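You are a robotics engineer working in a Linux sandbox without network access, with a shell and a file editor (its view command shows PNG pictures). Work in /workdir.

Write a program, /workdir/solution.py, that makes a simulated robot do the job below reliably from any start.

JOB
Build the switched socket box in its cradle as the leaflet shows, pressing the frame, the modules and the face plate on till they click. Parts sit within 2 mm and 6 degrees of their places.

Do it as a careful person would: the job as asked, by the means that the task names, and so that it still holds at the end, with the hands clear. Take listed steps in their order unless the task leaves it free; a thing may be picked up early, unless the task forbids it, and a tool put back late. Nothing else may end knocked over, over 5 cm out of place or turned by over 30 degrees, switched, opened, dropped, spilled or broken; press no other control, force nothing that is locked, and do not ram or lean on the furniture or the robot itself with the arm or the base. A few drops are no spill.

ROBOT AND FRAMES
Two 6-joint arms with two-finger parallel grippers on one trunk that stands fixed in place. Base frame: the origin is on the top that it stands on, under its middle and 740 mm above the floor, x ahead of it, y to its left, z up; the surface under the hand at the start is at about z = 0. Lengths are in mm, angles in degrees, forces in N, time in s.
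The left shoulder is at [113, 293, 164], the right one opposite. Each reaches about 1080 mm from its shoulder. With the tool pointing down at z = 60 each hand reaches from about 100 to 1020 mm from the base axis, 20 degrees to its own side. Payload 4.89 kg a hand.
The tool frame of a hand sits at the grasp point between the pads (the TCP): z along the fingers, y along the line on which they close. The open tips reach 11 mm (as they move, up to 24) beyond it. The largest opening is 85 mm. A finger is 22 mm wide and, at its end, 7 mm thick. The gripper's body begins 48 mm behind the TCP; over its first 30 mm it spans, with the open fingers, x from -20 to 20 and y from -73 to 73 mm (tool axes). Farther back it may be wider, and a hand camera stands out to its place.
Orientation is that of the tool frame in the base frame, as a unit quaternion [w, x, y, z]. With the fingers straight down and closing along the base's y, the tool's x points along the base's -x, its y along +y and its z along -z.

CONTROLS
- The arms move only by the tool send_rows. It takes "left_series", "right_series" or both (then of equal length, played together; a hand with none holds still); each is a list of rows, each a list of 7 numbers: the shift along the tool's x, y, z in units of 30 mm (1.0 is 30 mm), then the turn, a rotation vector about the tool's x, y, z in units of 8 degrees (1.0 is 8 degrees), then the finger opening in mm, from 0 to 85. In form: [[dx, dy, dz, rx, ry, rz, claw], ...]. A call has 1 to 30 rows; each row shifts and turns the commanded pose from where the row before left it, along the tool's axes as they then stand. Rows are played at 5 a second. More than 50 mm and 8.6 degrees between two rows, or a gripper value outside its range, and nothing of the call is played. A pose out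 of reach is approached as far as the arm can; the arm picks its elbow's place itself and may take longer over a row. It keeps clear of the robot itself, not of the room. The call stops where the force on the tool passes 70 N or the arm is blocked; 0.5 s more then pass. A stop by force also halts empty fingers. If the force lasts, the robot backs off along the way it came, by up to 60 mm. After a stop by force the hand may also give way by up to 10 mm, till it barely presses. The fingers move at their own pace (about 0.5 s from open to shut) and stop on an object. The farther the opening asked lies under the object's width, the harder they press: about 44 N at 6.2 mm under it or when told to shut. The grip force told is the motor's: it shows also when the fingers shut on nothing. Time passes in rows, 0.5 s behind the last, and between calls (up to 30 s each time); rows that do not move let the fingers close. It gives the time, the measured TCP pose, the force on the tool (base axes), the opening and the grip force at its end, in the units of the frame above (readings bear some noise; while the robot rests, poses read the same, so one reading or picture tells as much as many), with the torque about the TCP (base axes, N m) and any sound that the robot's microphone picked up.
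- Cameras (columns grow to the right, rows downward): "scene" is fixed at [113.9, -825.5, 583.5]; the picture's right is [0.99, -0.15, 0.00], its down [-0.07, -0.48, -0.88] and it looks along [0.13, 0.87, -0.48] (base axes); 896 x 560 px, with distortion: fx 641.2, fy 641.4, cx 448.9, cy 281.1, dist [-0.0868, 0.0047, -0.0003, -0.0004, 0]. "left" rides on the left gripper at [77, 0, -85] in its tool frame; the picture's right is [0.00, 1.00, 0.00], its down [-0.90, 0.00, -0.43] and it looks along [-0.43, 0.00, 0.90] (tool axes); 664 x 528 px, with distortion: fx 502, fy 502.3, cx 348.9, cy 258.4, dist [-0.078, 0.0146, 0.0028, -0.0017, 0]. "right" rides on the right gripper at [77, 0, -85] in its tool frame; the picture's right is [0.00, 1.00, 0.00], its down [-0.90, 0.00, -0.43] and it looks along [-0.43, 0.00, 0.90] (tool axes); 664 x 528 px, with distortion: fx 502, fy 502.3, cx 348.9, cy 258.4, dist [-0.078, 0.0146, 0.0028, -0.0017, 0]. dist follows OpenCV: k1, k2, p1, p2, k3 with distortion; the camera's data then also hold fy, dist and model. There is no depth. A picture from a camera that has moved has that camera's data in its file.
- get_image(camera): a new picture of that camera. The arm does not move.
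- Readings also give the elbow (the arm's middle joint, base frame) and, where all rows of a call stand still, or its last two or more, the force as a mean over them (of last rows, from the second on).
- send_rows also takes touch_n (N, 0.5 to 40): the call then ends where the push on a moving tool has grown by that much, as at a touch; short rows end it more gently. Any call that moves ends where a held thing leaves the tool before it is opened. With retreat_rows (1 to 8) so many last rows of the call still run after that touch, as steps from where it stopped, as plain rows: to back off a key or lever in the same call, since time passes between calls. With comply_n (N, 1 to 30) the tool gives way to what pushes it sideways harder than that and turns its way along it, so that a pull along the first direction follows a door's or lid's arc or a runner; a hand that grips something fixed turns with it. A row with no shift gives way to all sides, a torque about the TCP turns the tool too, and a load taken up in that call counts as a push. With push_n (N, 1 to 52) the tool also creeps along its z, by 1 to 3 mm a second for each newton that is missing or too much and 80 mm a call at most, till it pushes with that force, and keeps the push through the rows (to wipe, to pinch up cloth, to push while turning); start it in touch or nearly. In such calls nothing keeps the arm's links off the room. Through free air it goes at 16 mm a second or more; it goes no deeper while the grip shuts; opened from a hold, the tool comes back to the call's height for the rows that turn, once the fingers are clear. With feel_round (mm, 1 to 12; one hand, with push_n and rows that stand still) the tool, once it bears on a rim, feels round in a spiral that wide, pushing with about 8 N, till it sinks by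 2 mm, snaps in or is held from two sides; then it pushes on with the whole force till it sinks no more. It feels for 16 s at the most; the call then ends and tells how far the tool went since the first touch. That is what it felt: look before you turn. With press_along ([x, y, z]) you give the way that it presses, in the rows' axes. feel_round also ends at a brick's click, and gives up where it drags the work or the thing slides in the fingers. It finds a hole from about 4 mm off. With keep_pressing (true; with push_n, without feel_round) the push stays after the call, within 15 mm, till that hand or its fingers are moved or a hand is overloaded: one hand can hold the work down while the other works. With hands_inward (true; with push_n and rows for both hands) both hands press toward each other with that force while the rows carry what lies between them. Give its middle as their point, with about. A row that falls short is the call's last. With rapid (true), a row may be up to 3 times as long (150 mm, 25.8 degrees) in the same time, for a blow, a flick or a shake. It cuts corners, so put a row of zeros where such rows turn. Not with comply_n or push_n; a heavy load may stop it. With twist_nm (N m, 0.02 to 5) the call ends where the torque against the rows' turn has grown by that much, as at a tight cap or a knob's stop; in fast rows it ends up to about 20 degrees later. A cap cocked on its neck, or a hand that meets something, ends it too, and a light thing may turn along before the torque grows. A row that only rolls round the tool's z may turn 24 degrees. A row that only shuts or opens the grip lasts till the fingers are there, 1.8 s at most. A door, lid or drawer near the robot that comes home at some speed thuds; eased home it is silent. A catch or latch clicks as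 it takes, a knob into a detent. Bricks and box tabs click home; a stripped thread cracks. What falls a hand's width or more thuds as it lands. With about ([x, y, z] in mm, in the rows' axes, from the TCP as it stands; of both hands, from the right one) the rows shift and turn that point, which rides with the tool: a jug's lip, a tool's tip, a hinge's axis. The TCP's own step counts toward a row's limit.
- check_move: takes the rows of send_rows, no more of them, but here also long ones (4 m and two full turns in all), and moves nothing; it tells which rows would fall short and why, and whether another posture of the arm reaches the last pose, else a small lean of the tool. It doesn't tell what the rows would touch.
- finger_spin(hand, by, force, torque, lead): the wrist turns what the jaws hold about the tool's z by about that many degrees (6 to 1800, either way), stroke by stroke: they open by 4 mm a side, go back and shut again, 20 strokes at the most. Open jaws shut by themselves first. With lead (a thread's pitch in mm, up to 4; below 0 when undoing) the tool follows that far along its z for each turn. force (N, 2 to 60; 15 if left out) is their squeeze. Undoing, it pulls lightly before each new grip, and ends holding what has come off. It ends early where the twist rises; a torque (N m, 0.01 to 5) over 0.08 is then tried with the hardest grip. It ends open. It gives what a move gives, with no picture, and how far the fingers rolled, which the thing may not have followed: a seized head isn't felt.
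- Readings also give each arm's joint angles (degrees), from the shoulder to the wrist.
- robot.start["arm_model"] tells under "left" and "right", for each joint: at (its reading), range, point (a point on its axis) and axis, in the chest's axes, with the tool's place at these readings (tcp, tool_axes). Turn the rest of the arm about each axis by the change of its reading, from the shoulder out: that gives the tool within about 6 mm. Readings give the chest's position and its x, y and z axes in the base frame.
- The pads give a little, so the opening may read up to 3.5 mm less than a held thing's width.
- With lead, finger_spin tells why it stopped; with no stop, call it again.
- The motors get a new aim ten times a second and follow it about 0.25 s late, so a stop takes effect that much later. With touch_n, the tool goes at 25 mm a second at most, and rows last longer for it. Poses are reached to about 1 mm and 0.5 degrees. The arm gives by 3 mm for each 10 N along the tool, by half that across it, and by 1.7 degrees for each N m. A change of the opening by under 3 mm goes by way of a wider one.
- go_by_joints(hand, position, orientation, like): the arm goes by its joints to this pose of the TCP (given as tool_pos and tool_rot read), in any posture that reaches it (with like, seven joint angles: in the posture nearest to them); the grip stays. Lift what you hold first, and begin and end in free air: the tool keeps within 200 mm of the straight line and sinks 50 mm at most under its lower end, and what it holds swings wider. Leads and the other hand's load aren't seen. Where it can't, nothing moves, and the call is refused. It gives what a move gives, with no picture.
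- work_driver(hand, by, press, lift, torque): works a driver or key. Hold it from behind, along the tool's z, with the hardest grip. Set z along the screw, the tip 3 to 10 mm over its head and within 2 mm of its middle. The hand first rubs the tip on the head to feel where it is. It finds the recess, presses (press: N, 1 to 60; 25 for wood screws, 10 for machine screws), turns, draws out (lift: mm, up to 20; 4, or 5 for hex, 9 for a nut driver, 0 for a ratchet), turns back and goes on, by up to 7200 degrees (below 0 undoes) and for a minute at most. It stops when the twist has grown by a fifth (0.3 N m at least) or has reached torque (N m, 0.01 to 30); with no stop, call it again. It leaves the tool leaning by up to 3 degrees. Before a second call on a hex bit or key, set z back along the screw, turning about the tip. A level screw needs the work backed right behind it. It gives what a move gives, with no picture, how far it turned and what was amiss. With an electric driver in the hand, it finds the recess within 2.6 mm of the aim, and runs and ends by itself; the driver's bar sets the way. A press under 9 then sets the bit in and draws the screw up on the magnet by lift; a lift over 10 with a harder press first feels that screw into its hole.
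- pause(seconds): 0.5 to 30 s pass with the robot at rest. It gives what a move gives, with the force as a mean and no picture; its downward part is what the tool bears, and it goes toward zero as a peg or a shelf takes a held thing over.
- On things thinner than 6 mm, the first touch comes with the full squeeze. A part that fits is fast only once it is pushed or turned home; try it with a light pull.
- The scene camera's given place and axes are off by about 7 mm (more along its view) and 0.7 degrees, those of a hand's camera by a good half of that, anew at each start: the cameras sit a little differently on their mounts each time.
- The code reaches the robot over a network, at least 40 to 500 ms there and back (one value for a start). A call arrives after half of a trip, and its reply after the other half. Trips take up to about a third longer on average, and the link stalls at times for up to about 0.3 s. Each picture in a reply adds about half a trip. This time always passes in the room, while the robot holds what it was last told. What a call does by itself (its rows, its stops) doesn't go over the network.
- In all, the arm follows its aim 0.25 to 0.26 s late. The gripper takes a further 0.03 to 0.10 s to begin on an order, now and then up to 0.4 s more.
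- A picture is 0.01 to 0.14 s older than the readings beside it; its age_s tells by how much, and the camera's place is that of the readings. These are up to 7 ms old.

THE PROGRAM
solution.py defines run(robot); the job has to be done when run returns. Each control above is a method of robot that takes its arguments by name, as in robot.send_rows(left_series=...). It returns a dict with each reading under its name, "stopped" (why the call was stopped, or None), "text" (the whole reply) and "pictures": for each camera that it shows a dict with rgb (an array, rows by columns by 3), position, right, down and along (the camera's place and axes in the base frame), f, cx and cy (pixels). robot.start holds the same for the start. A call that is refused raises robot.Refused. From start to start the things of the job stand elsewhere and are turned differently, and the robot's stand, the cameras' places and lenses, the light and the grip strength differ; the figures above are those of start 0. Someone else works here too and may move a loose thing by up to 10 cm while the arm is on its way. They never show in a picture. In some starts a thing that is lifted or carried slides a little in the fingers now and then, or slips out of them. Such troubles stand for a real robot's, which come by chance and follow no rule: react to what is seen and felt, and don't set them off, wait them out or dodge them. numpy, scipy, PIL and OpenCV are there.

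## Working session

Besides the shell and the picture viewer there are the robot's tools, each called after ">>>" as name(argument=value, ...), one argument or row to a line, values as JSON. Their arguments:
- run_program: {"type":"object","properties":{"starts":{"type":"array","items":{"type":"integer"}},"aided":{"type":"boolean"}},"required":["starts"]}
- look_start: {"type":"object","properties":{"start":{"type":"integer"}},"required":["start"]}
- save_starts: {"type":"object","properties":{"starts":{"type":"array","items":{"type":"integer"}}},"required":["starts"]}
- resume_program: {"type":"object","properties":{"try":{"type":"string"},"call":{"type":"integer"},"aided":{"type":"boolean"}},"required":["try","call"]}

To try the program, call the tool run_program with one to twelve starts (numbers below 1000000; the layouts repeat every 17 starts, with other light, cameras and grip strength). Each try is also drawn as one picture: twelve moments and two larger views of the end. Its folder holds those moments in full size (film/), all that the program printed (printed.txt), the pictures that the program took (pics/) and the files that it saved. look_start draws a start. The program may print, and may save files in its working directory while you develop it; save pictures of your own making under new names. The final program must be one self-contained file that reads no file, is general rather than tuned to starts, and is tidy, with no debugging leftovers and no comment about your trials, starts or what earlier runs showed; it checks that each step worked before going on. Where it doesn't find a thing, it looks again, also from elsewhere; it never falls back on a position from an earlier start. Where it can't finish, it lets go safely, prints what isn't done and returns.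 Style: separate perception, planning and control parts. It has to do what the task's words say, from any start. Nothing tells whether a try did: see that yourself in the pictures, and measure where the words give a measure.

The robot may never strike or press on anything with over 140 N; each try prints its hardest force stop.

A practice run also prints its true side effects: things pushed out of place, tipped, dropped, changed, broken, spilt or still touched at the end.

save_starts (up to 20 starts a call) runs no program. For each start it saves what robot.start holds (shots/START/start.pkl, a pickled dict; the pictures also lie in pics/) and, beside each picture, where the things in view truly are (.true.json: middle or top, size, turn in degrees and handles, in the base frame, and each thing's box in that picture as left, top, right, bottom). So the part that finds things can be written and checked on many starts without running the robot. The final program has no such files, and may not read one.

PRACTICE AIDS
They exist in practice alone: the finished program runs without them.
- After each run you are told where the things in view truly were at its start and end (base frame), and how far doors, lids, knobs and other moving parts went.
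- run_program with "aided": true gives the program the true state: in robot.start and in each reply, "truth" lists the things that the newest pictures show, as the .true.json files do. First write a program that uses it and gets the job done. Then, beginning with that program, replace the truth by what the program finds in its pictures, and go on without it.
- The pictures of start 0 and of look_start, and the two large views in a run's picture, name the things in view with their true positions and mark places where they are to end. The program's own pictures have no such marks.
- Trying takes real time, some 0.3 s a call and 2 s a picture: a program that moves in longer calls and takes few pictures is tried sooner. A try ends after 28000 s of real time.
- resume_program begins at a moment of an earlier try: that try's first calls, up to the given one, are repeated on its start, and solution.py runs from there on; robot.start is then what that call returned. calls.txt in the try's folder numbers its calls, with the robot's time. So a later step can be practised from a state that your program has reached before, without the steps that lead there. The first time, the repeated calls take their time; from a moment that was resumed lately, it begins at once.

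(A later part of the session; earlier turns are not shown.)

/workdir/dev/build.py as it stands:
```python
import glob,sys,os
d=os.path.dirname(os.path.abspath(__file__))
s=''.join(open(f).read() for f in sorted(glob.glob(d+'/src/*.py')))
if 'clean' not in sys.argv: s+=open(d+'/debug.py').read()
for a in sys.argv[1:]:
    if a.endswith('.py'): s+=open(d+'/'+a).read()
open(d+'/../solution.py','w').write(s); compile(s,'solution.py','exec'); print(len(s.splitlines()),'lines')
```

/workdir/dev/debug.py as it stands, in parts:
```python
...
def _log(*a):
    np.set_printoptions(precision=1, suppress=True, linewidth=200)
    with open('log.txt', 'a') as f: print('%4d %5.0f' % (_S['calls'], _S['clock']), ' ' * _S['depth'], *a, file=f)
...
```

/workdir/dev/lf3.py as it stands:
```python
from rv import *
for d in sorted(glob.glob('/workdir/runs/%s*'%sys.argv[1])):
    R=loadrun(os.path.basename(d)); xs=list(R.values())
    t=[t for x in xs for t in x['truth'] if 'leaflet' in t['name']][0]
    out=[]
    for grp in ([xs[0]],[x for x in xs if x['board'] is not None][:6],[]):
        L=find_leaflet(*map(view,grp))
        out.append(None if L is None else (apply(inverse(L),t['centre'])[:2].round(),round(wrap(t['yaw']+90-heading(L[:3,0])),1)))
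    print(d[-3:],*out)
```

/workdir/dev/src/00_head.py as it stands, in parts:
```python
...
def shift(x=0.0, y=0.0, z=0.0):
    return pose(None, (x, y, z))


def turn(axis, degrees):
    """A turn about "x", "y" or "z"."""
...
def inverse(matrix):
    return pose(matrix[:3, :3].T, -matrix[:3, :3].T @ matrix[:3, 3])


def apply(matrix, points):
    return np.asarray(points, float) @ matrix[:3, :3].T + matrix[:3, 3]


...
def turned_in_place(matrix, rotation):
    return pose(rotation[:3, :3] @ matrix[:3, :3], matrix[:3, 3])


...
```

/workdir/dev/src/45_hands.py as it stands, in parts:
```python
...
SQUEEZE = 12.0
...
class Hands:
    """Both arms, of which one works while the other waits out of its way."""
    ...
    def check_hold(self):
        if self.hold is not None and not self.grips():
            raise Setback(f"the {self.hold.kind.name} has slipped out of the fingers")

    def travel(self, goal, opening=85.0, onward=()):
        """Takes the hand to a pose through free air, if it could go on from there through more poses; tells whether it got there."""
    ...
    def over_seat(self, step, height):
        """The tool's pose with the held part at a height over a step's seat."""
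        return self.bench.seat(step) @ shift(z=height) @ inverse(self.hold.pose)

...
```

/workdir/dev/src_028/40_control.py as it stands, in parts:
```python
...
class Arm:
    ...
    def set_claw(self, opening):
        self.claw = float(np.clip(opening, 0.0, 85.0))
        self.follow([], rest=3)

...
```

>>> run_program(
  starts=[403,406,409,410,411,412,413,414],
  aided=true,
)

```text
start 403: the program ran to its end; ended at 1040 s after 680 calls; force stops 0; side effects: none; picture: runs/030_start403/film.png
truly, at the start (base frame, mm): green terminal block middle [136.0, -18.0, 8.0], turned 122.0 degrees; black cord entry middle [363.0, 46.0, 18.0], turned 94.0 degrees; black cord entry middle [292.0, 193.0, 18.0], turned -11.0 degrees; grey mounting frame middle [305.0, 115.0, 23.0], turned -90.0 degrees; outlet module middle [225.0, 19.0, 23.0], turned -142.0 degrees; red switch module middle [142.0, -241.0, 10.0], turned 179.0 degrees; red switch module middle [312.0, -97.0, 24.0], turned 119.0 degrees; outlet module middle [419.0, -65.0, 10.0], turned 25.0 degrees; face plate middle [290.0, -322.0, 17.0], turned 93.0 degrees; blue lead plug middle [493.0, -530.0, 8.0], turned 179.0 degrees; blue connector middle [490.0, -570.0, 7.0], turned 180.0 degrees; socket leaflet middle [555.0, -83.0, 133.0], turned -94.0 degrees; green lead plug middle [473.0, -610.0, 8.0], turned 180.0 degrees; green connector middle [470.0, -650.0, 7.0], turned 169.0 degrees; blue lead middle [337.0, -550.0, 3.0]; black lead plug middle [533.0, -715.0, 8.0], turned 180.0 degrees
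truly, at the end (base frame, mm): black cord entry middle [207.0, -103.0, 30.0], turned 90.0 degrees; black cord entry middle [206.0, -47.0, 30.0], turned 90.0 degrees; grey mounting frame middle [235.0, -75.0, 43.0], turned 90.0 degrees; outlet module middle [236.0, -42.0, 42.0], turned -90.0 degrees; red switch module middle [236.0, -86.0, 43.0], turned -90.0 degrees; red switch module middle [235.0, -64.0, 43.0], turned 90.0 degrees; outlet module middle [236.0, -108.0, 42.0], turned -90.0 degrees; face plate middle [235.0, -75.0, 47.0], turned 90.0 degrees; socket back shell middle [235.0, -75.0, 27.0], turned -90.0 degrees; socket work board middle [280.0, -75.0, 10.0], turned -90.0 degrees; folded blue t-shirt middle [57.0, -820.0, 31.0], turned -89.0 degrees; folded blue t-shirt middle [60.0, -816.0, 10.0], turned -91.0 degrees; red lead middle [337.0, 401.0, 3.0]
Setback: the frame has slipped out of the fingers.
Setback: the frame is not in its place.
Setback: the frame has slipped out of the fingers.
Setback: the frame is not in its place.
Setback: the face plate has slipped out of the fingers.
Setback: the face plate is not in its place.
Setback: the face plate has slipped out of the fingers.
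Setback: the face plate is not in its place.
The socket box is built.

start 406: the program ran to its end; ended at 1090 s after 665 calls; force stops 0; side effects: none; picture: runs/030_start406/film.png
truly, at the start (base frame, mm): green terminal block middle [247.0, 226.0, 17.0], turned -179.0 degrees; black cord entry middle [376.0, 164.0, 18.0], turned -28.0 degrees; grey mounting frame middle [305.0, 215.0, 23.0], turned -90.0 degrees; outlet module middle [400.0, 41.0, 18.0], turned -104.0 degrees; red switch module middle [311.0, 55.0, 24.0], turned 95.0 degrees; outlet module middle [228.0, -367.0, 14.0], turned 60.0 degrees; face plate middle [374.0, -63.0, 17.0], turned -112.0 degrees; socket leaflet middle [564.0, 143.0, 133.0], turned -89.0 degrees; red connector middle [490.0, 480.0, 7.0], turned -179.0 degrees; red lead plug middle [493.0, 520.0, 8.0], turned -178.0 degrees; red lead middle [337.0, 501.0, 3.0]; yellow connector middle [470.0, 555.0, 7.0], turned 172.0 degrees; yellow lead plug middle [473.0, 595.0, 8.0], turned 180.0 degrees; yellow lead middle [317.0, 575.0, 3.0]; socket work board middle [280.0, 25.0, 10.0], turned -90.0 degrees; socket back shell middle [235.0, 25.0, 27.0], turned -90.0 degrees
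truly, at the end (base frame, mm): black cord entry middle [207.0, -2.0, 30.0], turned 91.0 degrees; black cord entry middle [207.0, 54.0, 30.0], turned -90.0 degrees; grey mounting frame middle [236.0, 26.0, 43.0], turned 90.0 degrees; outlet module middle [236.0, 59.0, 42.0], turned -89.0 degrees; red switch module middle [236.0, 15.0, 43.0], turned -90.0 degrees; red switch module middle [236.0, 37.0, 43.0], turned 90.0 degrees; outlet module middle [236.0, -7.0, 42.0], turned -90.0 degrees; face plate middle [236.0, 26.0, 47.0], turned 90.0 degrees; socket back shell middle [236.0, 26.0, 27.0], turned -90.0 degrees; socket work board middle [280.0, 26.0, 10.0], turned -90.0 degrees; folded blue t-shirt middle [57.0, -720.0, 31.0], turned -89.0 degrees; folded blue t-shirt middle [60.0, -716.0, 10.0], turned -91.0 degrees; socket leaflet middle [564.0, 143.0, 133.0], turned -89.0 degrees
Setback: the frame has slipped out of the fingers.
Setback: the frame is not in its place.
Setback: the face plate has slipped out of the fingers.
Setback: the face plate is not in its place.
Setback: the face plate has slipped out of the fingers.
Setback: the face plate is not in its place.
The socket box is built.

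start 409: the program ran to its end; ended at 1090 s after 670 calls; force stops 0; side effects: none; picture: runs/030_start409/film.png
truly, at the start (base frame, mm): green terminal block middle [281.0, 332.0, 8.0], turned -19.0 degrees; black cord entry middle [159.0, 228.0, 4.0], turned 95.0 degrees; black cord entry middle [289.0, -41.0, 18.0], turned -141.0 degrees; grey mounting frame middle [305.0, 215.0, 23.0], turned -90.0 degrees; outlet module middle [379.0, 73.0, 23.0], turned 68.0 degrees; red switch module middle [384.0, -294.0, 15.0], turned 93.0 degrees; red switch module middle [194.0, -322.0, 15.0], turned -151.0 degrees; outlet module middle [368.0, -36.0, 23.0], turned -177.0 degrees; face plate middle [343.0, -173.0, 17.0], turned -68.0 degrees; socket leaflet middle [537.0, -38.0, 133.0], turned -90.0 degrees; blue lead plug middle [493.0, -430.0, 8.0], turned 179.0 degrees; blue connector middle [490.0, -470.0, 7.0], turned 180.0 degrees; green lead plug middle [473.0, -510.0, 8.0], turned 180.0 degrees; blue lead middle [337.0, -450.0, 3.0]; green connector middle [470.0, -550.0, 7.0], turned 169.0 degrees; socket work board middle [280.0, 25.0, 10.0], turned -90.0 degrees
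truly, at the end (base frame, mm): black cord entry middle [207.0, -3.0, 30.0], turned 90.0 degrees; black cord entry middle [207.0, 53.0, 30.0], turned -90.0 degrees; grey mounting frame middle [236.0, 25.0, 43.0], turned 90.0 degrees; outlet module middle [236.0, -8.0, 42.0], turned -90.0 degrees; red switch module middle [236.0, 37.0, 43.0], turned 90.0 degrees; red switch module middle [236.0, 15.0, 43.0], turned 90.0 degrees; outlet module middle [236.0, 58.0, 42.0], turned -90.0 degrees; face plate middle [236.0, 25.0, 47.0], turned 90.0 degrees; socket back shell middle [236.0, 25.0, 27.0], turned -90.0 degrees; socket work board middle [280.0, 25.0, 10.0], turned -90.0 degrees; folded blue t-shirt middle [57.0, -720.0, 31.0], turned -89.0 degrees; folded blue t-shirt middle [60.0, -716.0, 10.0], turned -91.0 degrees; socket leaflet middle [537.0, -38.0, 133.0], turned -90.0 degrees
Setback: the frame has slipped out of the fingers.
Setback: the frame is not in its place.
Setback: there is no place to lay the face plate.
Setback: the face plate has slipped out of the fingers.
Setback: the face plate is not in its place.
Setback: the face plate has slipped out of the fingers.
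Setback: the face plate is not in its place.
The socket box is built.

start 410: the program ran to its end; ended at 977 s after 665 calls; force stops 0; side effects: none; picture: runs/030_start410/film.png
truly, at the start (base frame, mm): green terminal block middle [365.0, 289.0, 8.0], turned 4.0 degrees; black cord entry middle [368.0, -154.0, 18.0], turned -170.0 degrees; black cord entry middle [189.0, 169.0, 9.0], turned -126.0 degrees; grey mounting frame middle [355.0, 165.0, 23.0], turned -90.0 degrees; outlet module middle [141.0, -261.0, 14.0], turned 39.0 degrees; red switch module middle [263.0, -399.0, 15.0], turned -63.0 degrees; red switch module middle [195.0, 37.0, 15.0], turned 8.0 degrees; outlet module middle [410.0, -72.0, 23.0], turned 23.0 degrees; face plate middle [355.0, -287.0, 17.0], turned -90.0 degrees; socket leaflet middle [606.0, 36.0, 133.0], turned -86.0 degrees; blue lead plug middle [543.0, -480.0, 8.0], turned 179.0 degrees; socket work board middle [330.0, -25.0, 10.0], turned -90.0 degrees; blue connector middle [540.0, -520.0, 7.0], turned 180.0 degrees; red connector middle [540.0, 430.0, 7.0], turned -179.0 degrees; socket back shell middle [285.0, -25.0, 27.0], turned -90.0 degrees; green lead plug middle [523.0, -560.0, 8.0], turned 180.0 degrees
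truly, at the end (base frame, mm): black cord entry middle [257.0, -53.0, 30.0], turned 90.0 degrees; black cord entry middle [257.0, 2.0, 30.0], turned -90.0 degrees; grey mounting frame middle [285.0, -25.0, 43.0], turned -90.0 degrees; outlet module middle [286.0, -58.0, 42.0], turned 90.0 degrees; red switch module middle [286.0, -36.0, 43.0], turned -90.0 degrees; red switch module middle [286.0, -14.0, 43.0], turned 90.0 degrees; outlet module middle [286.0, 8.0, 42.0], turned 90.0 degrees; face plate middle [285.0, -25.0, 47.0], turned -90.0 degrees; socket back shell middle [285.0, -25.0, 27.0], turned -90.0 degrees; socket work board middle [330.0, -25.0, 10.0], turned -90.0 degrees; folded blue t-shirt middle [107.0, -770.0, 31.0], turned -89.0 degrees; folded blue t-shirt middle [110.0, -766.0, 10.0], turned -91.0 degrees
Setback: the cord entry has slipped out of the fingers.
Setback: the cord entry is not in its place.
Setback: the frame has slipped out of the fingers.
Setback: the face plate has slipped out of the fingers.
Setback: the face plate has slipped out of the fingers.
Setback: the face plate is not in its place.
Setback: the face plate has slipped out of the fingers.
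Setback: the face plate is not in its place.
Setback: the face plate has slipped out of the fingers.
Setback: the face plate is not in its place.
The socket box is built.

start 411: the program ran to its end; ended at 978 s after 636 calls; force stops 0; side effects: none; picture: runs/030_start411/film.png
truly, at the start (base frame, mm): green terminal block middle [191.0, -159.0, 8.0], turned 47.0 degrees; black cord entry middle [359.0, -37.0, 18.0], turned -82.0 degrees; black cord entry middle [191.0, 94.0, 9.0], turned -73.0 degrees; grey mounting frame middle [355.0, 115.0, 23.0], turned -90.0 degrees; red switch module middle [423.0, -50.0, 24.0], turned 121.0 degrees; red switch module middle [325.0, -169.0, 24.0], turned -163.0 degrees; outlet module middle [432.0, -161.0, 23.0], turned 48.0 degrees; face plate middle [415.0, -262.0, 17.0], turned 92.0 degrees; socket leaflet middle [595.0, -42.0, 133.0], turned -89.0 degrees; blue lead middle [387.0, -550.0, 3.0]; green lead middle [367.0, -630.0, 3.0]; green lead plug middle [523.0, -610.0, 8.0], turned 180.0 degrees; blue lead plug middle [543.0, -530.0, 8.0], turned 179.0 degrees; blue connector middle [540.0, -570.0, 7.0], turned 180.0 degrees; green connector middle [520.0, -650.0, 7.0], turned 169.0 degrees; black lead middle [427.0, -735.0, 3.0]
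truly, at the end (base frame, mm): black cord entry middle [256.0, -102.0, 30.0], turned 90.0 degrees; black cord entry middle [257.0, -46.0, 30.0], turned -89.0 degrees; grey mounting frame middle [285.0, -74.0, 43.0], turned 90.0 degrees; outlet module middle [286.0, -107.0, 42.0], turned 90.0 degrees; red switch module middle [286.0, -63.0, 43.0], turned -90.0 degrees; red switch module middle [286.0, -85.0, 43.0], turned 90.0 degrees; outlet module middle [286.0, -41.0, 42.0], turned 90.0 degrees; face plate middle [285.0, -74.0, 47.0], turned 90.0 degrees; socket back shell middle [285.0, -74.0, 27.0], turned -90.0 degrees; socket work board middle [330.0, -75.0, 10.0], turned -90.0 degrees; folded blue t-shirt middle [107.0, -820.0, 31.0], turned -89.0 degrees; folded blue t-shirt middle [110.0, -816.0, 10.0], turned -91.0 degrees
Setback: the frame has slipped out of the fingers.
Setback: the frame is not in its place.
Setback: the face plate has slipped out of the fingers.
Setback: the face plate is not in its place.
Setback: the face plate has slipped out of the fingers.
Setback: the face plate is not in its place.
The socket box is built.

start 412: the program ran to its end; ended at 1098 s after 637 calls; force stops 0; side effects: none; picture: runs/030_start412/film.png
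truly, at the start (base frame, mm): green terminal block middle [131.0, -157.0, 8.0], turned -93.0 degrees; black cord entry middle [308.0, 348.0, 9.0], turned 134.0 degrees; black cord entry middle [187.0, -45.0, 9.0], turned -67.0 degrees; grey mounting frame middle [355.0, 215.0, 23.0], turned -90.0 degrees; outlet module middle [119.0, 90.0, 14.0], turned 27.0 degrees; red switch module middle [468.0, 52.0, 10.0], turned -52.0 degrees; red switch module middle [426.0, 9.0, 24.0], turned 178.0 degrees; outlet module middle [360.0, 55.0, 23.0], turned -74.0 degrees; face plate middle [383.0, -136.0, 17.0], turned 45.0 degrees; socket leaflet middle [605.0, 7.0, 133.0], turned -90.0 degrees; blue lead plug middle [543.0, -430.0, 8.0], turned 179.0 degrees; blue connector middle [540.0, -470.0, 7.0], turned 180.0 degrees; green lead plug middle [523.0, -510.0, 8.0], turned 180.0 degrees; blue lead middle [387.0, -450.0, 3.0]; socket work board middle [330.0, 25.0, 10.0], turned -90.0 degrees; green connector middle [520.0, -550.0, 7.0], turned 169.0 degrees
truly, at the end (base frame, mm): black cord entry middle [257.0, -2.0, 30.0], turned -90.0 degrees; black cord entry middle [257.0, 54.0, 30.0], turned -90.0 degrees; grey mounting frame middle [285.0, 26.0, 43.0], turned 90.0 degrees; outlet module middle [286.0, -7.0, 42.0], turned -90.0 degrees; red switch module middle [285.0, 15.0, 43.0], turned 90.0 degrees; red switch module middle [286.0, 37.0, 43.0], turned -90.0 degrees; outlet module middle [285.0, 59.0, 42.0], turned -90.0 degrees; face plate middle [285.0, 26.0, 47.0], turned 90.0 degrees; socket back shell middle [285.0, 26.0, 27.0], turned -90.0 degrees; socket work board middle [330.0, 25.0, 10.0], turned -90.0 degrees; folded blue t-shirt middle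 [107.0, -720.0, 31.0], turned -89.0 degrees; folded blue t-shirt middle [110.0, -716.0, 10.0], turned -91.0 degrees; socket leaflet middle [605.0, 7.0, 133.0], turned -90.0 degrees
Setback: the frame has slipped out of the fingers.
Setback: the frame is not in its place.
Setback: the face plate no longer lies where it was seen.
Setback: the face plate has slipped out of the fingers.
Setback: the face plate is not in its place.
Setback: the face plate has slipped out of the fingers.
Setback: the face plate is not in its place.
Setback: the fingers did not close on the face plate.
The socket box is built.

start 413: the program ran to its end; ended at 859 s after 591 calls; force stops 0; side effects: none; picture: runs/030_start413/film.png
truly, at the start (base frame, mm): green terminal block middle [344.0, 123.0, 17.0], turned 76.0 degrees; black cord entry middle [393.0, 9.0, 18.0], turned -67.0 degrees; black cord entry middle [164.0, 76.0, 9.0], turned 119.0 degrees; grey mounting frame middle [355.0, 265.0, 23.0], turned -90.0 degrees; outlet module middle [206.0, -114.0, 14.0], turned 45.0 degrees; red switch module middle [332.0, -110.0, 24.0], turned -19.0 degrees; red switch module middle [394.0, 149.0, 24.0], turned -173.0 degrees; outlet module middle [145.0, -73.0, 14.0], turned -11.0 degrees; face plate middle [212.0, -297.0, 8.0], turned -123.0 degrees; blue lead plug middle [543.0, -380.0, 8.0], turned 179.0 degrees; blue connector middle [540.0, -420.0, 7.0], turned 180.0 degrees; green lead plug middle [523.0, -460.0, 8.0], turned 180.0 degrees; socket leaflet middle [602.0, 17.0, 133.0], turned -89.0 degrees; green connector middle [520.0, -500.0, 7.0], turned 169.0 degrees; blue lead middle [387.0, -400.0, 3.0]; black lead plug middle [583.0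, -565.0, 8.0], turned 180.0 degrees
truly, at the end (base frame, mm): black cord entry middle [256.0, 48.0, 30.0], turned -90.0 degrees; black cord entry middle [257.0, 104.0, 30.0], turned 90.0 degrees; outlet module middle [285.0, 109.0, 42.0], turned 90.0 degrees; red switch module middle [286.0, 65.0, 43.0], turned -90.0 degrees; red switch module middle [285.0, 87.0, 43.0], turned -90.0 degrees; outlet module middle [286.0, 43.0, 42.0], turned -90.0 degrees; face plate middle [285.0, 76.0, 47.0], turned -89.0 degrees; socket back shell middle [285.0, 76.0, 27.0], turned -90.0 degrees; socket work board middle [330.0, 76.0, 10.0], turned -90.0 degrees
Setback: the frame has slipped out of the fingers.
Setback: the frame is not in its place.
Setback: the face plate has slipped out of the fingers.
Setback: the face plate is not in its place.
Setback: the face plate no longer lies where it was seen.
Setback: the face plate has slipped out of the fingers.
Setback: the face plate is not in its place.
The socket box is built.

start 414: the program ran to its end; ended at 904 s after 645 calls; force stops 0; side effects: none; picture: runs/030_start414/film.png
truly, at the start (base frame, mm): green terminal block middle [412.0, 64.0, 17.0], turned -35.0 degrees; black cord entry middle [389.0, -225.0, 18.0], turned 46.0 degrees; black cord entry middle [337.0, -205.0, 18.0], turned 179.0 degrees; grey mounting frame middle [355.0, 65.0, 23.0], turned -90.0 degrees; outlet module middle [278.0, 22.0, 23.0], turned 17.0 degrees; red switch module middle [466.0, -234.0, 10.0], turned 159.0 degrees; face plate middle [380.0, -419.0, 15.0], turned 73.0 degrees; socket leaflet middle [593.0, -59.0, 133.0], turned -92.0 degrees; blue lead plug middle [543.0, -580.0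, 8.0], turned 179.0 degrees; blue connector middle [540.0, -620.0, 7.0], turned 180.0 degrees; green lead plug middle [523.0, -660.0, 8.0], turned 180.0 degrees; green connector middle [520.0, -700.0, 7.0], turned 169.0 degrees; blue lead middle [387.0, -600.0, 3.0]; black lead plug middle [584.0, -765.0, 8.0], turned 180.0 degrees; socket work board middle [330.0, -125.0, 10.0], turned -90.0 degrees; black connector middle [580.0, -805.0, 7.0], turned 169.0 degrees
truly, at the end (base frame, mm): black cord entry middle [256.0, -153.0, 30.0], turned -91.0 degrees; black cord entry middle [256.0, -97.0, 30.0], turned -90.0 degrees; grey mounting frame middle [285.0, -125.0, 43.0], turned -91.0 degrees; outlet module middle [286.0, -92.0, 42.0], turned 90.0 degrees; red switch module middle [286.0, -114.0, 43.0], turned 89.0 degrees; red switch module middle [285.0, -136.0, 43.0], turned 90.0 degrees; outlet module middle [285.0, -158.0, 42.0], turned -90.0 degrees; face plate middle [285.0, -125.0, 47.0], turned 89.0 degrees; folded blue t-shirt middle [107.0, -870.0, 31.0], turned -89.0 degrees; socket back shell middle [285.0, -125.0, 27.0], turned -90.0 degrees; folded blue t-shirt middle [110.0, -866.0, 10.0], turned -91.0 degrees; socket work board middle [330.0, -125.0, 10.0], turned -90.0 degrees; red lead middle [387.0, 351.0, 3.0]
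Setback: the frame has slipped out of the fingers.
Setback: the frame is not in its place.
Setback: the face plate has slipped out of the fingers.
Setback: the face plate is not in its place.
Setback: the face plate has slipped out of the fingers.
Setback: the face plate is not in its place.
The socket box is built.
```

```bash
cd /workdir/dev; cp -r src src_030; cat xdrop.py; cat xdrop2.py; python3 lf3.py 030
```

```text
# ---- practice experiment: lets parts go over the open shell to exercise the recovery
_ins, _dropped, _next = Hands.insert, set(), Job.next_step
DROP_STEPS, LAST = (0, 1, 2), 2
SETBACKS_PER_STEP = 5
def _insert(self, step):
    if step in DROP_STEPS and step not in _dropped:
        _dropped.add(step)
        rng = np.random.default_rng(int(abs(self.bench.shell[0, 3]) * 1000) + step)
        for _ in range(10):
            spot = apply(self.bench.shell, (rng.uniform(-48, 48), rng.uniform(-26, 20), rng.uniform(46, 62)))
            goal = turned_in_place(self.over_seat(step, 0.0), turn('z', rng.uniform(-40, 40)))
            goal = shift(*(spot - (goal @ self.hold.pose)[:3, 3])) @ goal
            if self.travel(goal): break
        _log('DROP', step, apply(inverse(self.bench.shell), spot))
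        self.arm.set_claw(self.hold.width + 10); self.arm.set_claw(self.hold.width - SQUEEZE)
        self.check_hold()
    return _ins(self, step)
Hands.insert = _insert
Job.next_step = lambda self: None if _next(self) is None or _next(self) > LAST else _next(self)


# ---- practice experiment: lets the upper parts go over the box to exercise the recovery
_ins, _dropped = Hands.insert, set()
SETBACKS_PER_STEP = 6
def _insert(self, step):
    rng = np.random.default_rng(int(abs(self.bench.shell[0, 3]) * 1000) + step)
    if step in (3, 4, 6, 7, 8) and step not in _dropped:
        _dropped.add(step)
        kind = LEAFLET_STEPS[step][0]
        for _ in range(10):
            far = rng.choice([1.5, 6.0, 25.0])
            off = np.r_[rng.uniform(-far, far, 2), kind.lead_in + rng.uniform(12, 30)]
            goal = shift(*off) @ turned_in_place(self.over_seat(step, 0.0), turn('z', rng.uniform(-far, far)))
            if self.travel(goal): break
        _log('DROP', step, off)
        self.arm.set_claw(self.hold.width + 10); self.arm.set_claw(self.hold.width - SQUEEZE)
        if far < 5: self.bench.begun.add(step)
        self.check_hold()
    return _ins(self, step)
Hands.insert = _insert
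403 (array([92.,  7.]), np.float64(-1.0)) (array([95., -2.]), np.float64(-1.0)) None
406 (array([99., 39.]), np.float64(-0.5)) (array([95.,  1.]), np.float64(-0.5)) None
409 (array([104., -10.]), np.float64(0.0)) (array([98., -1.]), np.float64(0.0)) None
410 (array([98.,  2.]), np.float64(-0.5)) (array([95., -0.]), np.float64(-0.5)) None
411 (array([96.,  4.]), np.float64(-0.5)) (array([96.,  1.]), np.float64(1.0)) None
412 (array([97., -4.]), np.float64(0.0)) (array([97., -1.]), np.float64(0.0)) None
413 (array([ 97., -15.]), np.float64(-0.5)) (array([94., -2.]), np.float64(-0.5)) None
414 (array([100.,   8.]), np.float64(-0.5)) (array([94., -2.]), np.float64(-0.5)) None
```

```bash
cd /workdir/dev; diff -r src src_030 && echo same; cat > xdrop3.py <<'EOF'


# ---- practice experiment: lets the small parts go over the box to exercise the recovery
_ins, _dropped = Hands.insert, set()
def _insert(self, step):
    rng = np.random.default_rng(int(abs(self.bench.shell[0, 3]) * 1000) + step)
    if step in (0, 2, 4, 6) and step not in _dropped:
        _dropped.add(step)
        for _ in range(10):
            spot = apply(self.bench.shell, (rng.uniform(-52, 52), rng.uniform(-32, 26), rng.uniform(48, 70)))
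            goal = turned_in_place(self.over_seat(step, 0.0), turn('z', rng.uniform(-30, 30)))
            goal = shift(*(spot - (goal @ self.hold.pose)[:3, 3])) @ goal
            if self.travel(goal): break
        _log('DROP', step, apply(inverse(self.bench.shell), spot))
        self.arm.set_claw(self.hold.width + 10); self.arm.set_claw(self.hold.width - SQUEEZE)
        self.check_hold()
    return _ins(self, step)
Hands.insert = _insert
EOF
python3 build.py xdrop3.py; ls ../runs | tail -3
```

```text
same
2433 lines
030_start412
030_start413
030_start414
```

>>> run_program(
  starts=[415,416,417,418,419,421,422,424,425,426],
  aided=true,
)

```text
start 415: the program ran to its end; ended at 912 s after 578 calls; force stops 0; side effects: none; picture: runs/031_start415/film.png
truly, at the start (base frame, mm): green terminal block middle [207.0, 17.0, 8.0], turned -79.0 degrees; black cord entry middle [126.0, 213.0, 9.0], turned 101.0 degrees; black cord entry middle [152.0, 172.0, 9.0], turned -133.0 degrees; grey mounting frame middle [355.0, 265.0, 23.0], turned -90.0 degrees; outlet module middle [425.0, -134.0, 23.0], turned -179.0 degrees; red switch module middle [304.0, -201.0, 24.0], turned 166.0 degrees; red switch module middle [431.0, -25.0, 24.0], turned 179.0 degrees; outlet module middle [132.0, -103.0, 14.0], turned 139.0 degrees; face plate middle [410.0, 66.0, 17.0], turned -34.0 degrees; socket leaflet middle [609.0, 86.0, 133.0], turned -92.0 degrees; red connector middle [540.0, 530.0, 7.0], turned -179.0 degrees; red lead plug middle [543.0, 570.0, 8.0], turned -178.0 degrees; blue lead plug middle [543.0, -380.0, 8.0], turned 179.0 degrees; blue connector middle [540.0, -420.0, 7.0], turned 180.0 degrees; yellow connector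 middle [520.0, 605.0, 7.0], turned 172.0 degrees; red lead middle [387.0, 551.0, 3.0]
truly, at the end (base frame, mm): black cord entry middle [256.0, 47.0, 30.0], turned -90.0 degrees; black cord entry middle [257.0, 104.0, 30.0], turned -90.0 degrees; outlet module middle [286.0, 43.0, 42.0], turned -90.0 degrees; red switch module middle [286.0, 87.0, 43.0], turned 90.0 degrees; red switch module middle [286.0, 65.0, 43.0], turned 90.0 degrees; outlet module middle [286.0, 109.0, 42.0], turned -90.0 degrees; face plate middle [285.0, 76.0, 47.0], turned -90.0 degrees; socket back shell middle [285.0, 76.0, 27.0], turned -90.0 degrees; socket work board middle [330.0, 75.0, 10.0], turned -90.0 degrees; blue lead middle [387.0, -400.0, 3.0]
Setback: the terminal block has slipped out of the fingers.
Setback: the terminal block is not in its place.
Setback: the cord entry has slipped out of the fingers.
Setback: the cord entry is not in its place.
Setback: the fingers met something at the cord entry.
Setback: the switch has slipped out of the fingers.
Setback: the switch is not in its place.
Setback: the outlet has slipped out of the fingers.
Setback: the outlet is not in its place.
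Setback: something is in the way of the outlet.
Setback: the outlet is not in its place.
The socket box is built.

start 416: the program ran to its end; ended at 839 s after 518 calls; force stops 0; side effects: none; picture: runs/031_start416/film.png
truly, at the start (base frame, mm): green terminal block middle [449.0, 60.0, 8.0], turned -92.0 degrees; black cord entry middle [196.0, 171.0, 9.0], turned 12.0 degrees; black cord entry middle [226.0, -56.0, 18.0], turned 25.0 degrees; grey mounting frame middle [355.0, 165.0, 23.0], turned -90.0 degrees; outlet module middle [465.0, -6.0, 14.0], turned -96.0 degrees; red switch module middle [393.0, 26.0, 24.0], turned 134.0 degrees; red switch module middle [348.0, -343.0, 15.0], turned -135.0 degrees; outlet module middle [422.0, -240.0, 23.0], turned -150.0 degrees; face plate middle [420.0, -139.0, 17.0], turned -16.0 degrees; socket leaflet middle [618.0, -3.0, 133.0], turned -90.0 degrees; blue lead plug middle [543.0, -480.0, 8.0], turned 179.0 degrees; blue connector middle [540.0, -520.0, 7.0], turned 180.0 degrees; blue lead middle [387.0, -500.0, 3.0]; green lead plug middle [523.0, -560.0, 8.0], turned 180.0 degrees; green connector middle [520.0, -600.0, 7.0], turned 169.0 degrees; green lead middle [367.0, -580.0, 3.0]
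truly, at the end (base frame, mm): green terminal block middle [288.0, -24.0, 20.0], turned -90.0 degrees; black cord entry middle [257.0, -52.0, 30.0], turned -90.0 degrees; black cord entry middle [256.0, 4.0, 30.0], turned 90.0 degrees; grey mounting frame middle [286.0, -24.0, 43.0], turned -89.0 degrees; outlet module middle [286.0, -57.0, 42.0], turned -90.0 degrees; red switch module middle [286.0, -13.0, 43.0], turned -90.0 degrees; red switch module middle [286.0, -35.0, 43.0], turned 90.0 degrees; outlet module middle [286.0, 9.0, 42.0], turned -90.0 degrees; face plate middle [286.0, -24.0, 47.0], turned 90.0 degrees; socket back shell middle [286.0, -24.0, 27.0], turned -90.0 degrees; socket work board middle [330.0, -25.0, 10.0], turned -90.0 degrees
Setback: the terminal block has slipped out of the fingers.
Setback: the terminal block is not in its place.
Setback: the cord entry has slipped out of the fingers.
Setback: the cord entry is not in its place.
Setback: the switch has slipped out of the fingers.
Setback: the switch is not in its place.
Setback: the outlet has slipped out of the fingers.
Setback: the outlet is not in its place.
Setback: the fingers did not close on the outlet.
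The socket box is built.

start 417: the program ran to its end; ended at 956 s after 601 calls; force stops 0; side effects: none; picture: runs/031_start417/film.png
truly, at the start (base frame, mm): green terminal block middle [202.0, -134.0, 8.0], turned 159.0 degrees; black cord entry middle [407.0, 49.0, 18.0], turned 15.0 degrees; black cord entry middle [332.0, 287.0, 9.0], turned 132.0 degrees; grey mounting frame middle [355.0, 165.0, 23.0], turned -90.0 degrees; outlet module middle [192.0, 185.0, 10.0], turned 136.0 degrees; red switch module middle [344.0, -341.0, 15.0], turned -175.0 degrees; red switch module middle [239.0, -338.0, 15.0], turned -31.0 degrees; outlet module middle [189.0, -274.0, 14.0], turned 161.0 degrees; face plate middle [400.0, -241.0, 17.0], turned -152.0 degrees; socket leaflet middle [605.0, 37.0, 133.0], turned -88.0 degrees; blue lead plug middle [543.0, -480.0, 8.0], turned 179.0 degrees; blue connector middle [540.0, -520.0, 7.0], turned 180.0 degrees; green lead plug middle [523.0, -560.0, 8.0], turned 180.0 degrees; green connector middle [520.0, -600.0, 7.0], turned 169.0 degrees; black lead plug middle [583.0, -665.0, 8.0], turned 180.0 degrees; blue lead middle [387.0, -500.0, 3.0]
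truly, at the end (base frame, mm): black cord entry middle [256.0, 3.0, 30.0], turned -90.0 degrees; black cord entry middle [257.0, -53.0, 30.0], turned -90.0 degrees; grey mounting frame middle [285.0, -25.0, 43.0], turned -90.0 degrees; outlet module middle [286.0, -58.0, 42.0], turned -90.0 degrees; red switch module middle [285.0, -36.0, 43.0], turned -90.0 degrees; red switch module middle [285.0, -14.0, 43.0], turned 90.0 degrees; outlet module middle [286.0, 8.0, 42.0], turned -90.0 degrees; face plate middle [285.0, -25.0, 47.0], turned -90.0 degrees; socket back shell middle [285.0, -25.0, 27.0], turned -90.0 degrees; socket work board middle [330.0, -25.0, 10.0], turned -90.0 degrees; folded blue t-shirt middle [107.0, -770.0, 31.0], turned -89.0 degrees; folded blue t-shirt middle [110.0, -766.0, 10.0], turned -91.0 degrees
Setback: the terminal block has slipped out of the fingers.
Setback: the terminal block is not in its place.
Setback: the cord entry has slipped out of the fingers.
Setback: the cord entry is not in its place.
Setback: the switch has slipped out of the fingers.
Setback: the switch is not in its place.
Setback: the outlet has slipped out of the fingers.
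Setback: the outlet is not in its place.
The socket box is built.

start 418: the program ran to its end; ended at 1421 s after 1010 calls; force stops 0; side effects: none; picture: runs/031_start418/film.png
truly, at the start (base frame, mm): green terminal block middle [354.0, 94.0, 7.0], turned -110.0 degrees; black cord entry middle [21.0, -112.0, 9.0], turned 152.0 degrees; black cord entry middle [122.0, 305.0, 9.0], turned -123.0 degrees; grey mounting frame middle [255.0, 165.0, 23.0], turned -90.0 degrees; outlet module middle [0.0, -220.0, 14.0], turned 94.0 degrees; red switch module middle [131.0, 94.0, 24.0], turned -161.0 degrees; red switch module middle [296.0, 19.0, 24.0], turned 170.0 degrees; outlet module middle [327.0, -162.0, 23.0], turned 89.0 degrees; face plate middle [299.0, -243.0, 17.0], turned 28.0 degrees; socket leaflet middle [511.0, -18.0, 133.0], turned -91.0 degrees; blue lead plug middle [443.0, -480.0, 8.0], turned 179.0 degrees; blue connector middle [440.0, -520.0, 7.0], turned 180.0 degrees; red connector middle [440.0, 430.0, 7.0], turned -179.0 degrees; red lead plug middle [443.0, 470.0, 8.0], turned -178.0 degrees; green lead plug middle [423.0, -560.0, 8.0], turned 180.0 degrees
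truly, at the end (base frame, mm): green terminal block middle [186.0, -26.0, 20.0], turned 90.0 degrees; black cord entry middle [156.0, 2.0, 30.0], turned 90.0 degrees; grey mounting frame middle [255.0, 165.0, 23.0], turned -90.0 degrees; outlet module middle [0.0, -220.0, 14.0], turned 94.0 degrees; red switch module middle [130.0, 93.0, 24.0], turned -161.0 degrees; red switch module middle [296.0, 19.0, 24.0], turned 170.0 degrees; outlet module middle [327.0, -162.0, 23.0], turned 89.0 degrees; face plate middle [299.0, -243.0, 17.0], turned 28.0 degrees; folded blue t-shirt middle [7.0, -770.0, 31.0], turned -89.0 degrees; folded blue t-shirt middle [10.0, -766.0, 10.0], turned -91.0 degrees
Setback: the terminal block has slipped out of the fingers.
Setback: the terminal block is not in its place.
Setback: the terminal block has slipped out of the fingers.
Setback: the terminal block is not in its place.
Setback: the terminal block no longer lies where it was seen.
Setback: the cord entry has slipped out of the fingers.
Setback: the cord entry is not in its place.
Setback: no cord entry is to be found.
Setback: no cord entry is to be found.
Setback: the cord entry no longer lies where it was seen.
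Setback: no cord entry is to be found.
Setback: no cord entry is to be found.
Not fitted: cord entry, frame, switch, switch, outlet, outlet, face plate.

start 419: the program ran to its end; ended at 732 s after 355 calls; force stops 0; side effects: none; picture: runs/031_start419/film.png
truly, at the start (base frame, mm): green terminal block middle [394.0, 13.0, 13.0], turned -130.0 degrees; black cord entry middle [143.0, 53.0, 9.0], turned -144.0 degrees; black cord entry middle [320.0, 20.0, 18.0], turned 109.0 degrees; grey mounting frame middle [305.0, 215.0, 23.0], turned -90.0 degrees; outlet module middle [139.0, -86.0, 10.0], turned -14.0 degrees; red switch module middle [373.0, 79.0, 24.0], turned -103.0 degrees; red switch module middle [270.0, -275.0, 15.0], turned 91.0 degrees; outlet module middle [300.0, 91.0, 23.0], turned -14.0 degrees; face plate middle [337.0, -131.0, 17.0], turned 78.0 degrees; socket leaflet middle [552.0, -41.0, 133.0], turned -86.0 degrees; blue lead plug middle [493.0, -430.0, 8.0], turned 179.0 degrees; blue connector middle [490.0, -470.0, 7.0], turned 180.0 degrees; green lead plug middle [473.0, -510.0, 8.0], turned 180.0 degrees; green connector middle [470.0, -550.0, 7.0], turned 169.0 degrees; socket work board middle [280.0, 25.0, 10.0], turned -90.0 degrees; black lead plug middle [533.0, -615.0, 8.0], turned 180.0 degrees
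truly, at the end (base frame, mm): green terminal block middle [238.0, 24.0, 20.0], turned -90.0 degrees; black cord entry middle [208.0, 53.0, 30.0], turned 90.0 degrees; black cord entry middle [253.0, 56.0, 26.0], turned -64.0 degrees; grey mounting frame middle [306.0, 214.0, 23.0], turned -90.0 degrees; outlet module middle [139.0, -86.0, 10.0], turned -14.0 degrees; red switch module middle [374.0, 78.0, 24.0], turned -103.0 degrees; red switch module middle [270.0, -275.0, 15.0], turned 91.0 degrees; outlet module middle [301.0, 90.0, 23.0], turned -14.0 degrees; face plate middle [338.0, -132.0, 17.0], turned 78.0 degrees; socket back shell middle [237.0, 24.0, 27.0], turned -90.0 degrees; socket work board middle [281.0, 24.0, 10.0], turned -90.0 degrees; socket leaflet middle [552.0, -41.0, 133.0], turned -86.0 degrees
Setback: the terminal block has slipped out of the fingers.
Setback: the terminal block is not in its place.
Setback: the terminal block no longer lies where it was seen.
Setback: the cord entry has slipped out of the fingers.
Setback: the cord entry is not in its place.
Setback: there is no way to take hold of the cord entry.
Setback: there is no way to take hold of the cord entry.
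Setback: there is no way to take hold of the cord entry.
Setback: there is no way to take hold of the cord entry.
Setback: there is no way to take hold of the cord entry.
Setback: there is no way to take hold of the cord entry.
Setback: there is no way to take hold of the cord entry.
Setback: there is no way to take hold of the cord entry.
Setback: there is no way to take hold of the cord entry.
Setback: there is no way to take hold of the cord entry.
Not fitted: cord entry, frame, switch, switch, outlet, outlet, face plate.

start 421: the program ran to its end; ended at 2289 s after 1223 calls; force stops 0; side effects: none; picture: runs/031_start421/film.png
truly, at the start (base frame, mm): green terminal block middle [369.0, 4.0, 17.0], turned -103.0 degrees; black cord entry middle [306.0, 235.0, 9.0], turned -17.0 degrees; black cord entry middle [184.0, -53.0, 9.0], turned 153.0 degrees; grey mounting frame middle [355.0, 115.0, 23.0], turned -90.0 degrees; outlet module middle [430.0, -296.0, 23.0], turned 123.0 degrees; red switch module middle [318.0, -393.0, 15.0], turned 134.0 degrees; outlet module middle [111.0, -107.0, 14.0], turned 53.0 degrees; face plate middle [393.0, -153.0, 17.0], turned 102.0 degrees; socket leaflet middle [607.0, -41.0, 133.0], turned -89.0 degrees; blue lead plug middle [543.0, -530.0, 8.0], turned 179.0 degrees; blue connector middle [540.0, -570.0, 7.0], turned 180.0 degrees; green lead plug middle [523.0, -610.0, 8.0], turned 180.0 degrees; blue lead middle [387.0, -550.0, 3.0]; green connector middle [520.0, -650.0, 7.0], turned 169.0 degrees; green lead middle [367.0, -630.0, 3.0]; black lead plug middle [584.0, -715.0, 8.0], turned 180.0 degrees
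truly, at the end (base frame, mm): black cord entry middle [256.0, -103.0, 30.0], turned -90.0 degrees; black cord entry middle [256.0, -47.0, 30.0], turned -90.0 degrees; grey mounting frame middle [285.0, -75.0, 43.0], turned -90.0 degrees; outlet module middle [286.0, -42.0, 42.0], turned -90.0 degrees; red switch module middle [286.0, -64.0, 43.0], turned 90.0 degrees; red switch module middle [285.0, -86.0, 43.0], turned -90.0 degrees; outlet module middle [286.0, -108.0, 42.0], turned 89.0 degrees; face plate middle [285.0, -75.0, 47.0], turned 90.0 degrees; socket back shell middle [285.0, -75.0, 27.0], turned -90.0 degrees; socket work board middle [330.0, -75.0, 10.0], turned -90.0 degrees; folded blue t-shirt middle [107.0, -820.0, 31.0], turned -89.0 degrees
Setback: the terminal block has slipped out of the fingers.
Setback: the terminal block is not in its place.
Setback: the cord entry has slipped out of the fingers.
Setback: the cord entry is not in its place.
Setback: no cord entry is to be found.
Setback: there is no way to take hold of the cord entry.
Setback: there is no way to take hold of the cord entry.
Setback: there is no way to take hold of the cord entry.
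Setback: there is no way to take hold of the cord entry.
Setback: there is no way to take hold of the cord entry.
Setback: there is no way to take hold of the cord entry.
Setback: there is no way to take hold of the cord entry.
Setback: there is no way to take hold of the cord entry.
Setback: the switch has slipped out of the fingers.
Setback: the switch is not in its place.
Setback: the outlet has slipped out of the fingers.
Setback: the outlet is not in its place.
The socket box is built.

start 422: the program ran to its end; ended at 738 s after 497 calls; force stops 0; side effects: none; picture: runs/031_start422/film.png
truly, at the start (base frame, mm): green terminal block middle [324.0, -218.0, 17.0], turned -11.0 degrees; black cord entry middle [193.0, 250.0, 9.0], turned -139.0 degrees; black cord entry middle [205.0, 336.0, 9.0], turned -7.0 degrees; grey mounting frame middle [355.0, 165.0, 23.0], turned -90.0 degrees; outlet module middle [206.0, -320.0, 14.0], turned 138.0 degrees; red switch module middle [197.0, -190.0, 15.0], turned -134.0 degrees; red switch module middle [374.0, -153.0, 24.0], turned -88.0 degrees; outlet module middle [313.0, -293.0, 23.0], turned 132.0 degrees; face plate middle [386.0, -298.0, 17.0], turned 90.0 degrees; socket leaflet middle [607.0, -66.0, 133.0], turned -94.0 degrees; socket work board middle [330.0, -25.0, 10.0], turned -90.0 degrees; blue lead plug middle [543.0, -480.0, 8.0], turned 179.0 degrees; socket back shell middle [285.0, -25.0, 27.0], turned -90.0 degrees; blue connector middle [540.0, -520.0, 7.0], turned 180.0 degrees; green lead plug middle [523.0, -560.0, 8.0], turned 180.0 degrees; green connector middle [520.0, -600.0, 7.0], turned 169.0 degrees
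truly, at the end (base frame, mm): black cord entry middle [257.0, 6.0, 30.0], turned -90.0 degrees; black cord entry middle [257.0, -50.0, 30.0], turned 90.0 degrees; grey mounting frame middle [286.0, -23.0, 43.0], turned -90.0 degrees; outlet module middle [286.0, -56.0, 42.0], turned 90.0 degrees; red switch module middle [286.0, -34.0, 43.0], turned 90.0 degrees; red switch module middle [286.0, -12.0, 43.0], turned -89.0 degrees; outlet module middle [286.0, 10.0, 42.0], turned -90.0 degrees; face plate middle [286.0, -23.0, 47.0], turned 90.0 degrees; socket back shell middle [286.0, -23.0, 27.0], turned -90.0 degrees; socket work board middle [330.0, -23.0, 10.0], turned -90.0 degrees; socket leaflet middle [607.0, -66.0, 133.0], turned -94.0 degrees
Setback: the terminal block has slipped out of the fingers.
Setback: the terminal block is not in its place.
Setback: the cord entry has slipped out of the fingers.
Setback: the cord entry is not in its place.
Setback: the switch has slipped out of the fingers.
Setback: the switch is not in its place.
Setback: the outlet has slipped out of the fingers.
Setback: the outlet is not in its place.
The socket box is built.

start 424: the program ran to its end; ended at 889 s after 595 calls; force stops 0; side effects: none; picture: runs/031_start424/film.png
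truly, at the start (base frame, mm): green terminal block middle [137.0, -214.0, 8.0], turned -160.0 degrees; black cord entry middle [282.0, 154.0, 18.0], turned 158.0 degrees; black cord entry middle [139.0, -130.0, 9.0], turned -4.0 degrees; grey mounting frame middle [305.0, 65.0, 23.0], turned -90.0 degrees; outlet module middle [372.0, -220.0, 23.0], turned -65.0 degrees; red switch module middle [329.0, -46.0, 24.0], turned -26.0 degrees; red switch module middle [339.0, -141.0, 24.0], turned -112.0 degrees; outlet module middle [404.0, -142.0, 14.0], turned -151.0 degrees; face plate middle [346.0, -408.0, 16.0], turned -59.0 degrees; socket leaflet middle [564.0, -126.0, 133.0], turned -91.0 degrees; blue lead plug middle [493.0, -580.0, 8.0], turned 179.0 degrees; blue connector middle [490.0, -620.0, 7.0], turned 180.0 degrees; green lead plug middle [473.0, -660.0, 8.0], turned 180.0 degrees; blue lead middle [337.0, -600.0, 3.0]; socket work board middle [280.0, -125.0, 10.0], turned -90.0 degrees; green connector middle [470.0, -700.0, 7.0], turned 169.0 degrees
truly, at the end (base frame, mm): black cord entry middle [206.0, -153.0, 30.0], turned -90.0 degrees; black cord entry middle [206.0, -97.0, 30.0], turned 90.0 degrees; grey mounting frame middle [235.0, -125.0, 43.0], turned -90.0 degrees; outlet module middle [235.0, -92.0, 42.0], turned -90.0 degrees; red switch module middle [236.0, -114.0, 43.0], turned 90.0 degrees; red switch module middle [236.0, -136.0, 43.0], turned -90.0 degrees; outlet module middle [236.0, -158.0, 42.0], turned 90.0 degrees; face plate middle [235.0, -125.0, 47.0], turned 90.0 degrees; folded blue t-shirt middle [57.0, -870.0, 31.0], turned -89.0 degrees; socket back shell middle [235.0, -125.0, 27.0], turned -90.0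 degrees; folded blue t-shirt middle [60.0, -866.0, 10.0], turned -91.0 degrees; socket work board middle [280.0, -125.0, 10.0], turned -90.0 degrees; red lead middle [337.0, 351.0, 3.0]
Setback: the terminal block has slipped out of the fingers.
Setback: the terminal block is not in its place.
Setback: the cord entry has slipped out of the fingers.
Setback: the cord entry is not in its place.
Setback: the switch has slipped out of the fingers.
Setback: the switch is not in its place.
Setback: the outlet no longer lies where it was seen.
Setback: the outlet has slipped out of the fingers.
Setback: the outlet is not in its place.
The socket box is built.

start 425: the program ran to its end; ended at 1895 s after 1203 calls; force stops 0; side effects: none; picture: runs/031_start425/film.png
truly, at the start (base frame, mm): green terminal block middle [108.0, 264.0, 8.0], turned -95.0 degrees; black cord entry middle [322.0, 173.0, 18.0], turned -129.0 degrees; black cord entry middle [453.0, 136.0, 9.0], turned -30.0 degrees; grey mounting frame middle [355.0, 265.0, 23.0], turned -90.0 degrees; outlet module middle [141.0, 143.0, 14.0], turned -153.0 degrees; red switch module middle [359.0, -88.0, 24.0], turned -9.0 degrees; red switch module middle [187.0, 182.0, 10.0], turned -56.0 degrees; outlet module middle [424.0, -44.0, 23.0], turned 52.0 degrees; face plate middle [313.0, -287.0, 8.0], turned 7.0 degrees; socket leaflet middle [600.0, 70.0, 133.0], turned -86.0 degrees; red connector middle [540.0, 530.0, 7.0], turned -179.0 degrees; red lead middle [387.0, 551.0, 3.0]; red lead plug middle [543.0, 570.0, 8.0], turned -178.0 degrees; yellow connector middle [520.0, 605.0, 7.0], turned 172.0 degrees; socket work board middle [330.0, 75.0, 10.0], turned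 -90.0 degrees; yellow lead plug middle [523.0, 645.0, 8.0], turned 180.0 degrees
truly, at the end (base frame, mm): black cord entry middle [258.0, 100.0, 30.0], turned -90.0 degrees; black cord entry middle [258.0, 44.0, 30.0], turned 91.0 degrees; grey mounting frame middle [287.0, 73.0, 43.0], turned -90.0 degrees; outlet module middle [291.0, 28.0, 60.0], turned 95.0 degrees; red switch module middle [287.0, 84.0, 43.0], turned -90.0 degrees; red switch module middle [287.0, 62.0, 43.0], turned -90.0 degrees; outlet module middle [287.0, 106.0, 42.0], turned 91.0 degrees; face plate middle [313.0, -287.0, 8.0], turned 7.0 degrees; folded blue t-shirt middle [107.0, -670.0, 31.0], turned -89.0 degrees
Setback: the terminal block has slipped out of the fingers.
Setback: the terminal block is not in its place.
Setback: the cord entry has slipped out of the fingers.
Setback: the cord entry is not in its place.
Setback: the switch has slipped out of the fingers.
Setback: the switch is not in its place.
Setback: the outlet has slipped out of the fingers.
Setback: the outlet is not in its place.
Setback: no outlet is to be found.
Setback: no outlet is to be found.
Setback: no outlet is to be found.
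Setback: no outlet is to be found.
Not fitted: outlet, face plate.

start 426: the program ran to its end; ended at 1054 s after 727 calls; force stops 0; side effects: none; picture: runs/031_start426/film.png
truly, at the start (base frame, mm): green terminal block middle [281.0, 332.0, 8.0], turned -19.0 degrees; black cord entry middle [159.0, 228.0, 4.0], turned 95.0 degrees; black cord entry middle [289.0, -41.0, 18.0], turned -141.0 degrees; grey mounting frame middle [305.0, 215.0, 23.0], turned -90.0 degrees; outlet module middle [379.0, 73.0, 23.0], turned 68.0 degrees; red switch module middle [384.0, -294.0, 15.0], turned 93.0 degrees; red switch module middle [194.0, -322.0, 15.0], turned -151.0 degrees; outlet module middle [368.0, -36.0, 23.0], turned -177.0 degrees; face plate middle [343.0, -173.0, 17.0], turned -68.0 degrees; socket leaflet middle [537.0, -38.0, 133.0], turned -90.0 degrees; blue lead plug middle [493.0, -430.0, 8.0], turned 179.0 degrees; blue connector middle [490.0, -470.0, 7.0], turned 180.0 degrees; green lead plug middle [473.0, -510.0, 8.0], turned 180.0 degrees; socket work board middle [280.0, 25.0, 10.0], turned -90.0 degrees; green connector middle [470.0, -550.0, 7.0], turned 169.0 degrees; socket back shell middle [235.0, 25.0, 27.0], turned -90.0 degrees
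truly, at the end (base frame, mm): black cord entry middle [207.0, -6.0, 30.0], turned 91.0 degrees; black cord entry middle [207.0, 51.0, 30.0], turned -89.0 degrees; grey mounting frame middle [236.0, 23.0, 43.0], turned -90.0 degrees; outlet module middle [235.0, 56.0, 42.0], turned 90.0 degrees; red switch module middle [236.0, 12.0, 43.0], turned -90.0 degrees; red switch module middle [236.0, 34.0, 43.0], turned 90.0 degrees; outlet module middle [237.0, -10.0, 42.0], turned 90.0 degrees; face plate middle [236.0, 23.0, 47.0], turned -89.0 degrees; socket back shell middle [236.0, 23.0, 27.0], turned -90.0 degrees; socket work board middle [281.0, 23.0, 10.0], turned -90.0 degrees; folded blue t-shirt middle [57.0, -720.0, 31.0], turned -89.0 degrees; folded blue t-shirt middle [60.0, -716.0, 10.0], turned -91.0 degrees; socket leaflet middle [537.0, -38.0, 133.0], turned -90.0 degrees
Setback: the terminal block has slipped out of the fingers.
Setback: the terminal block is not in its place.
Setback: the cord entry no longer lies where it was seen.
Setback: the cord entry has slipped out of the fingers.
Setback: the cord entry is not in its place.
Setback: the switch has slipped out of the fingers.
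Setback: the switch is not in its place.
Setback: the outlet has slipped out of the fingers.
Setback: the outlet is not in its place.
The socket box is built.
```

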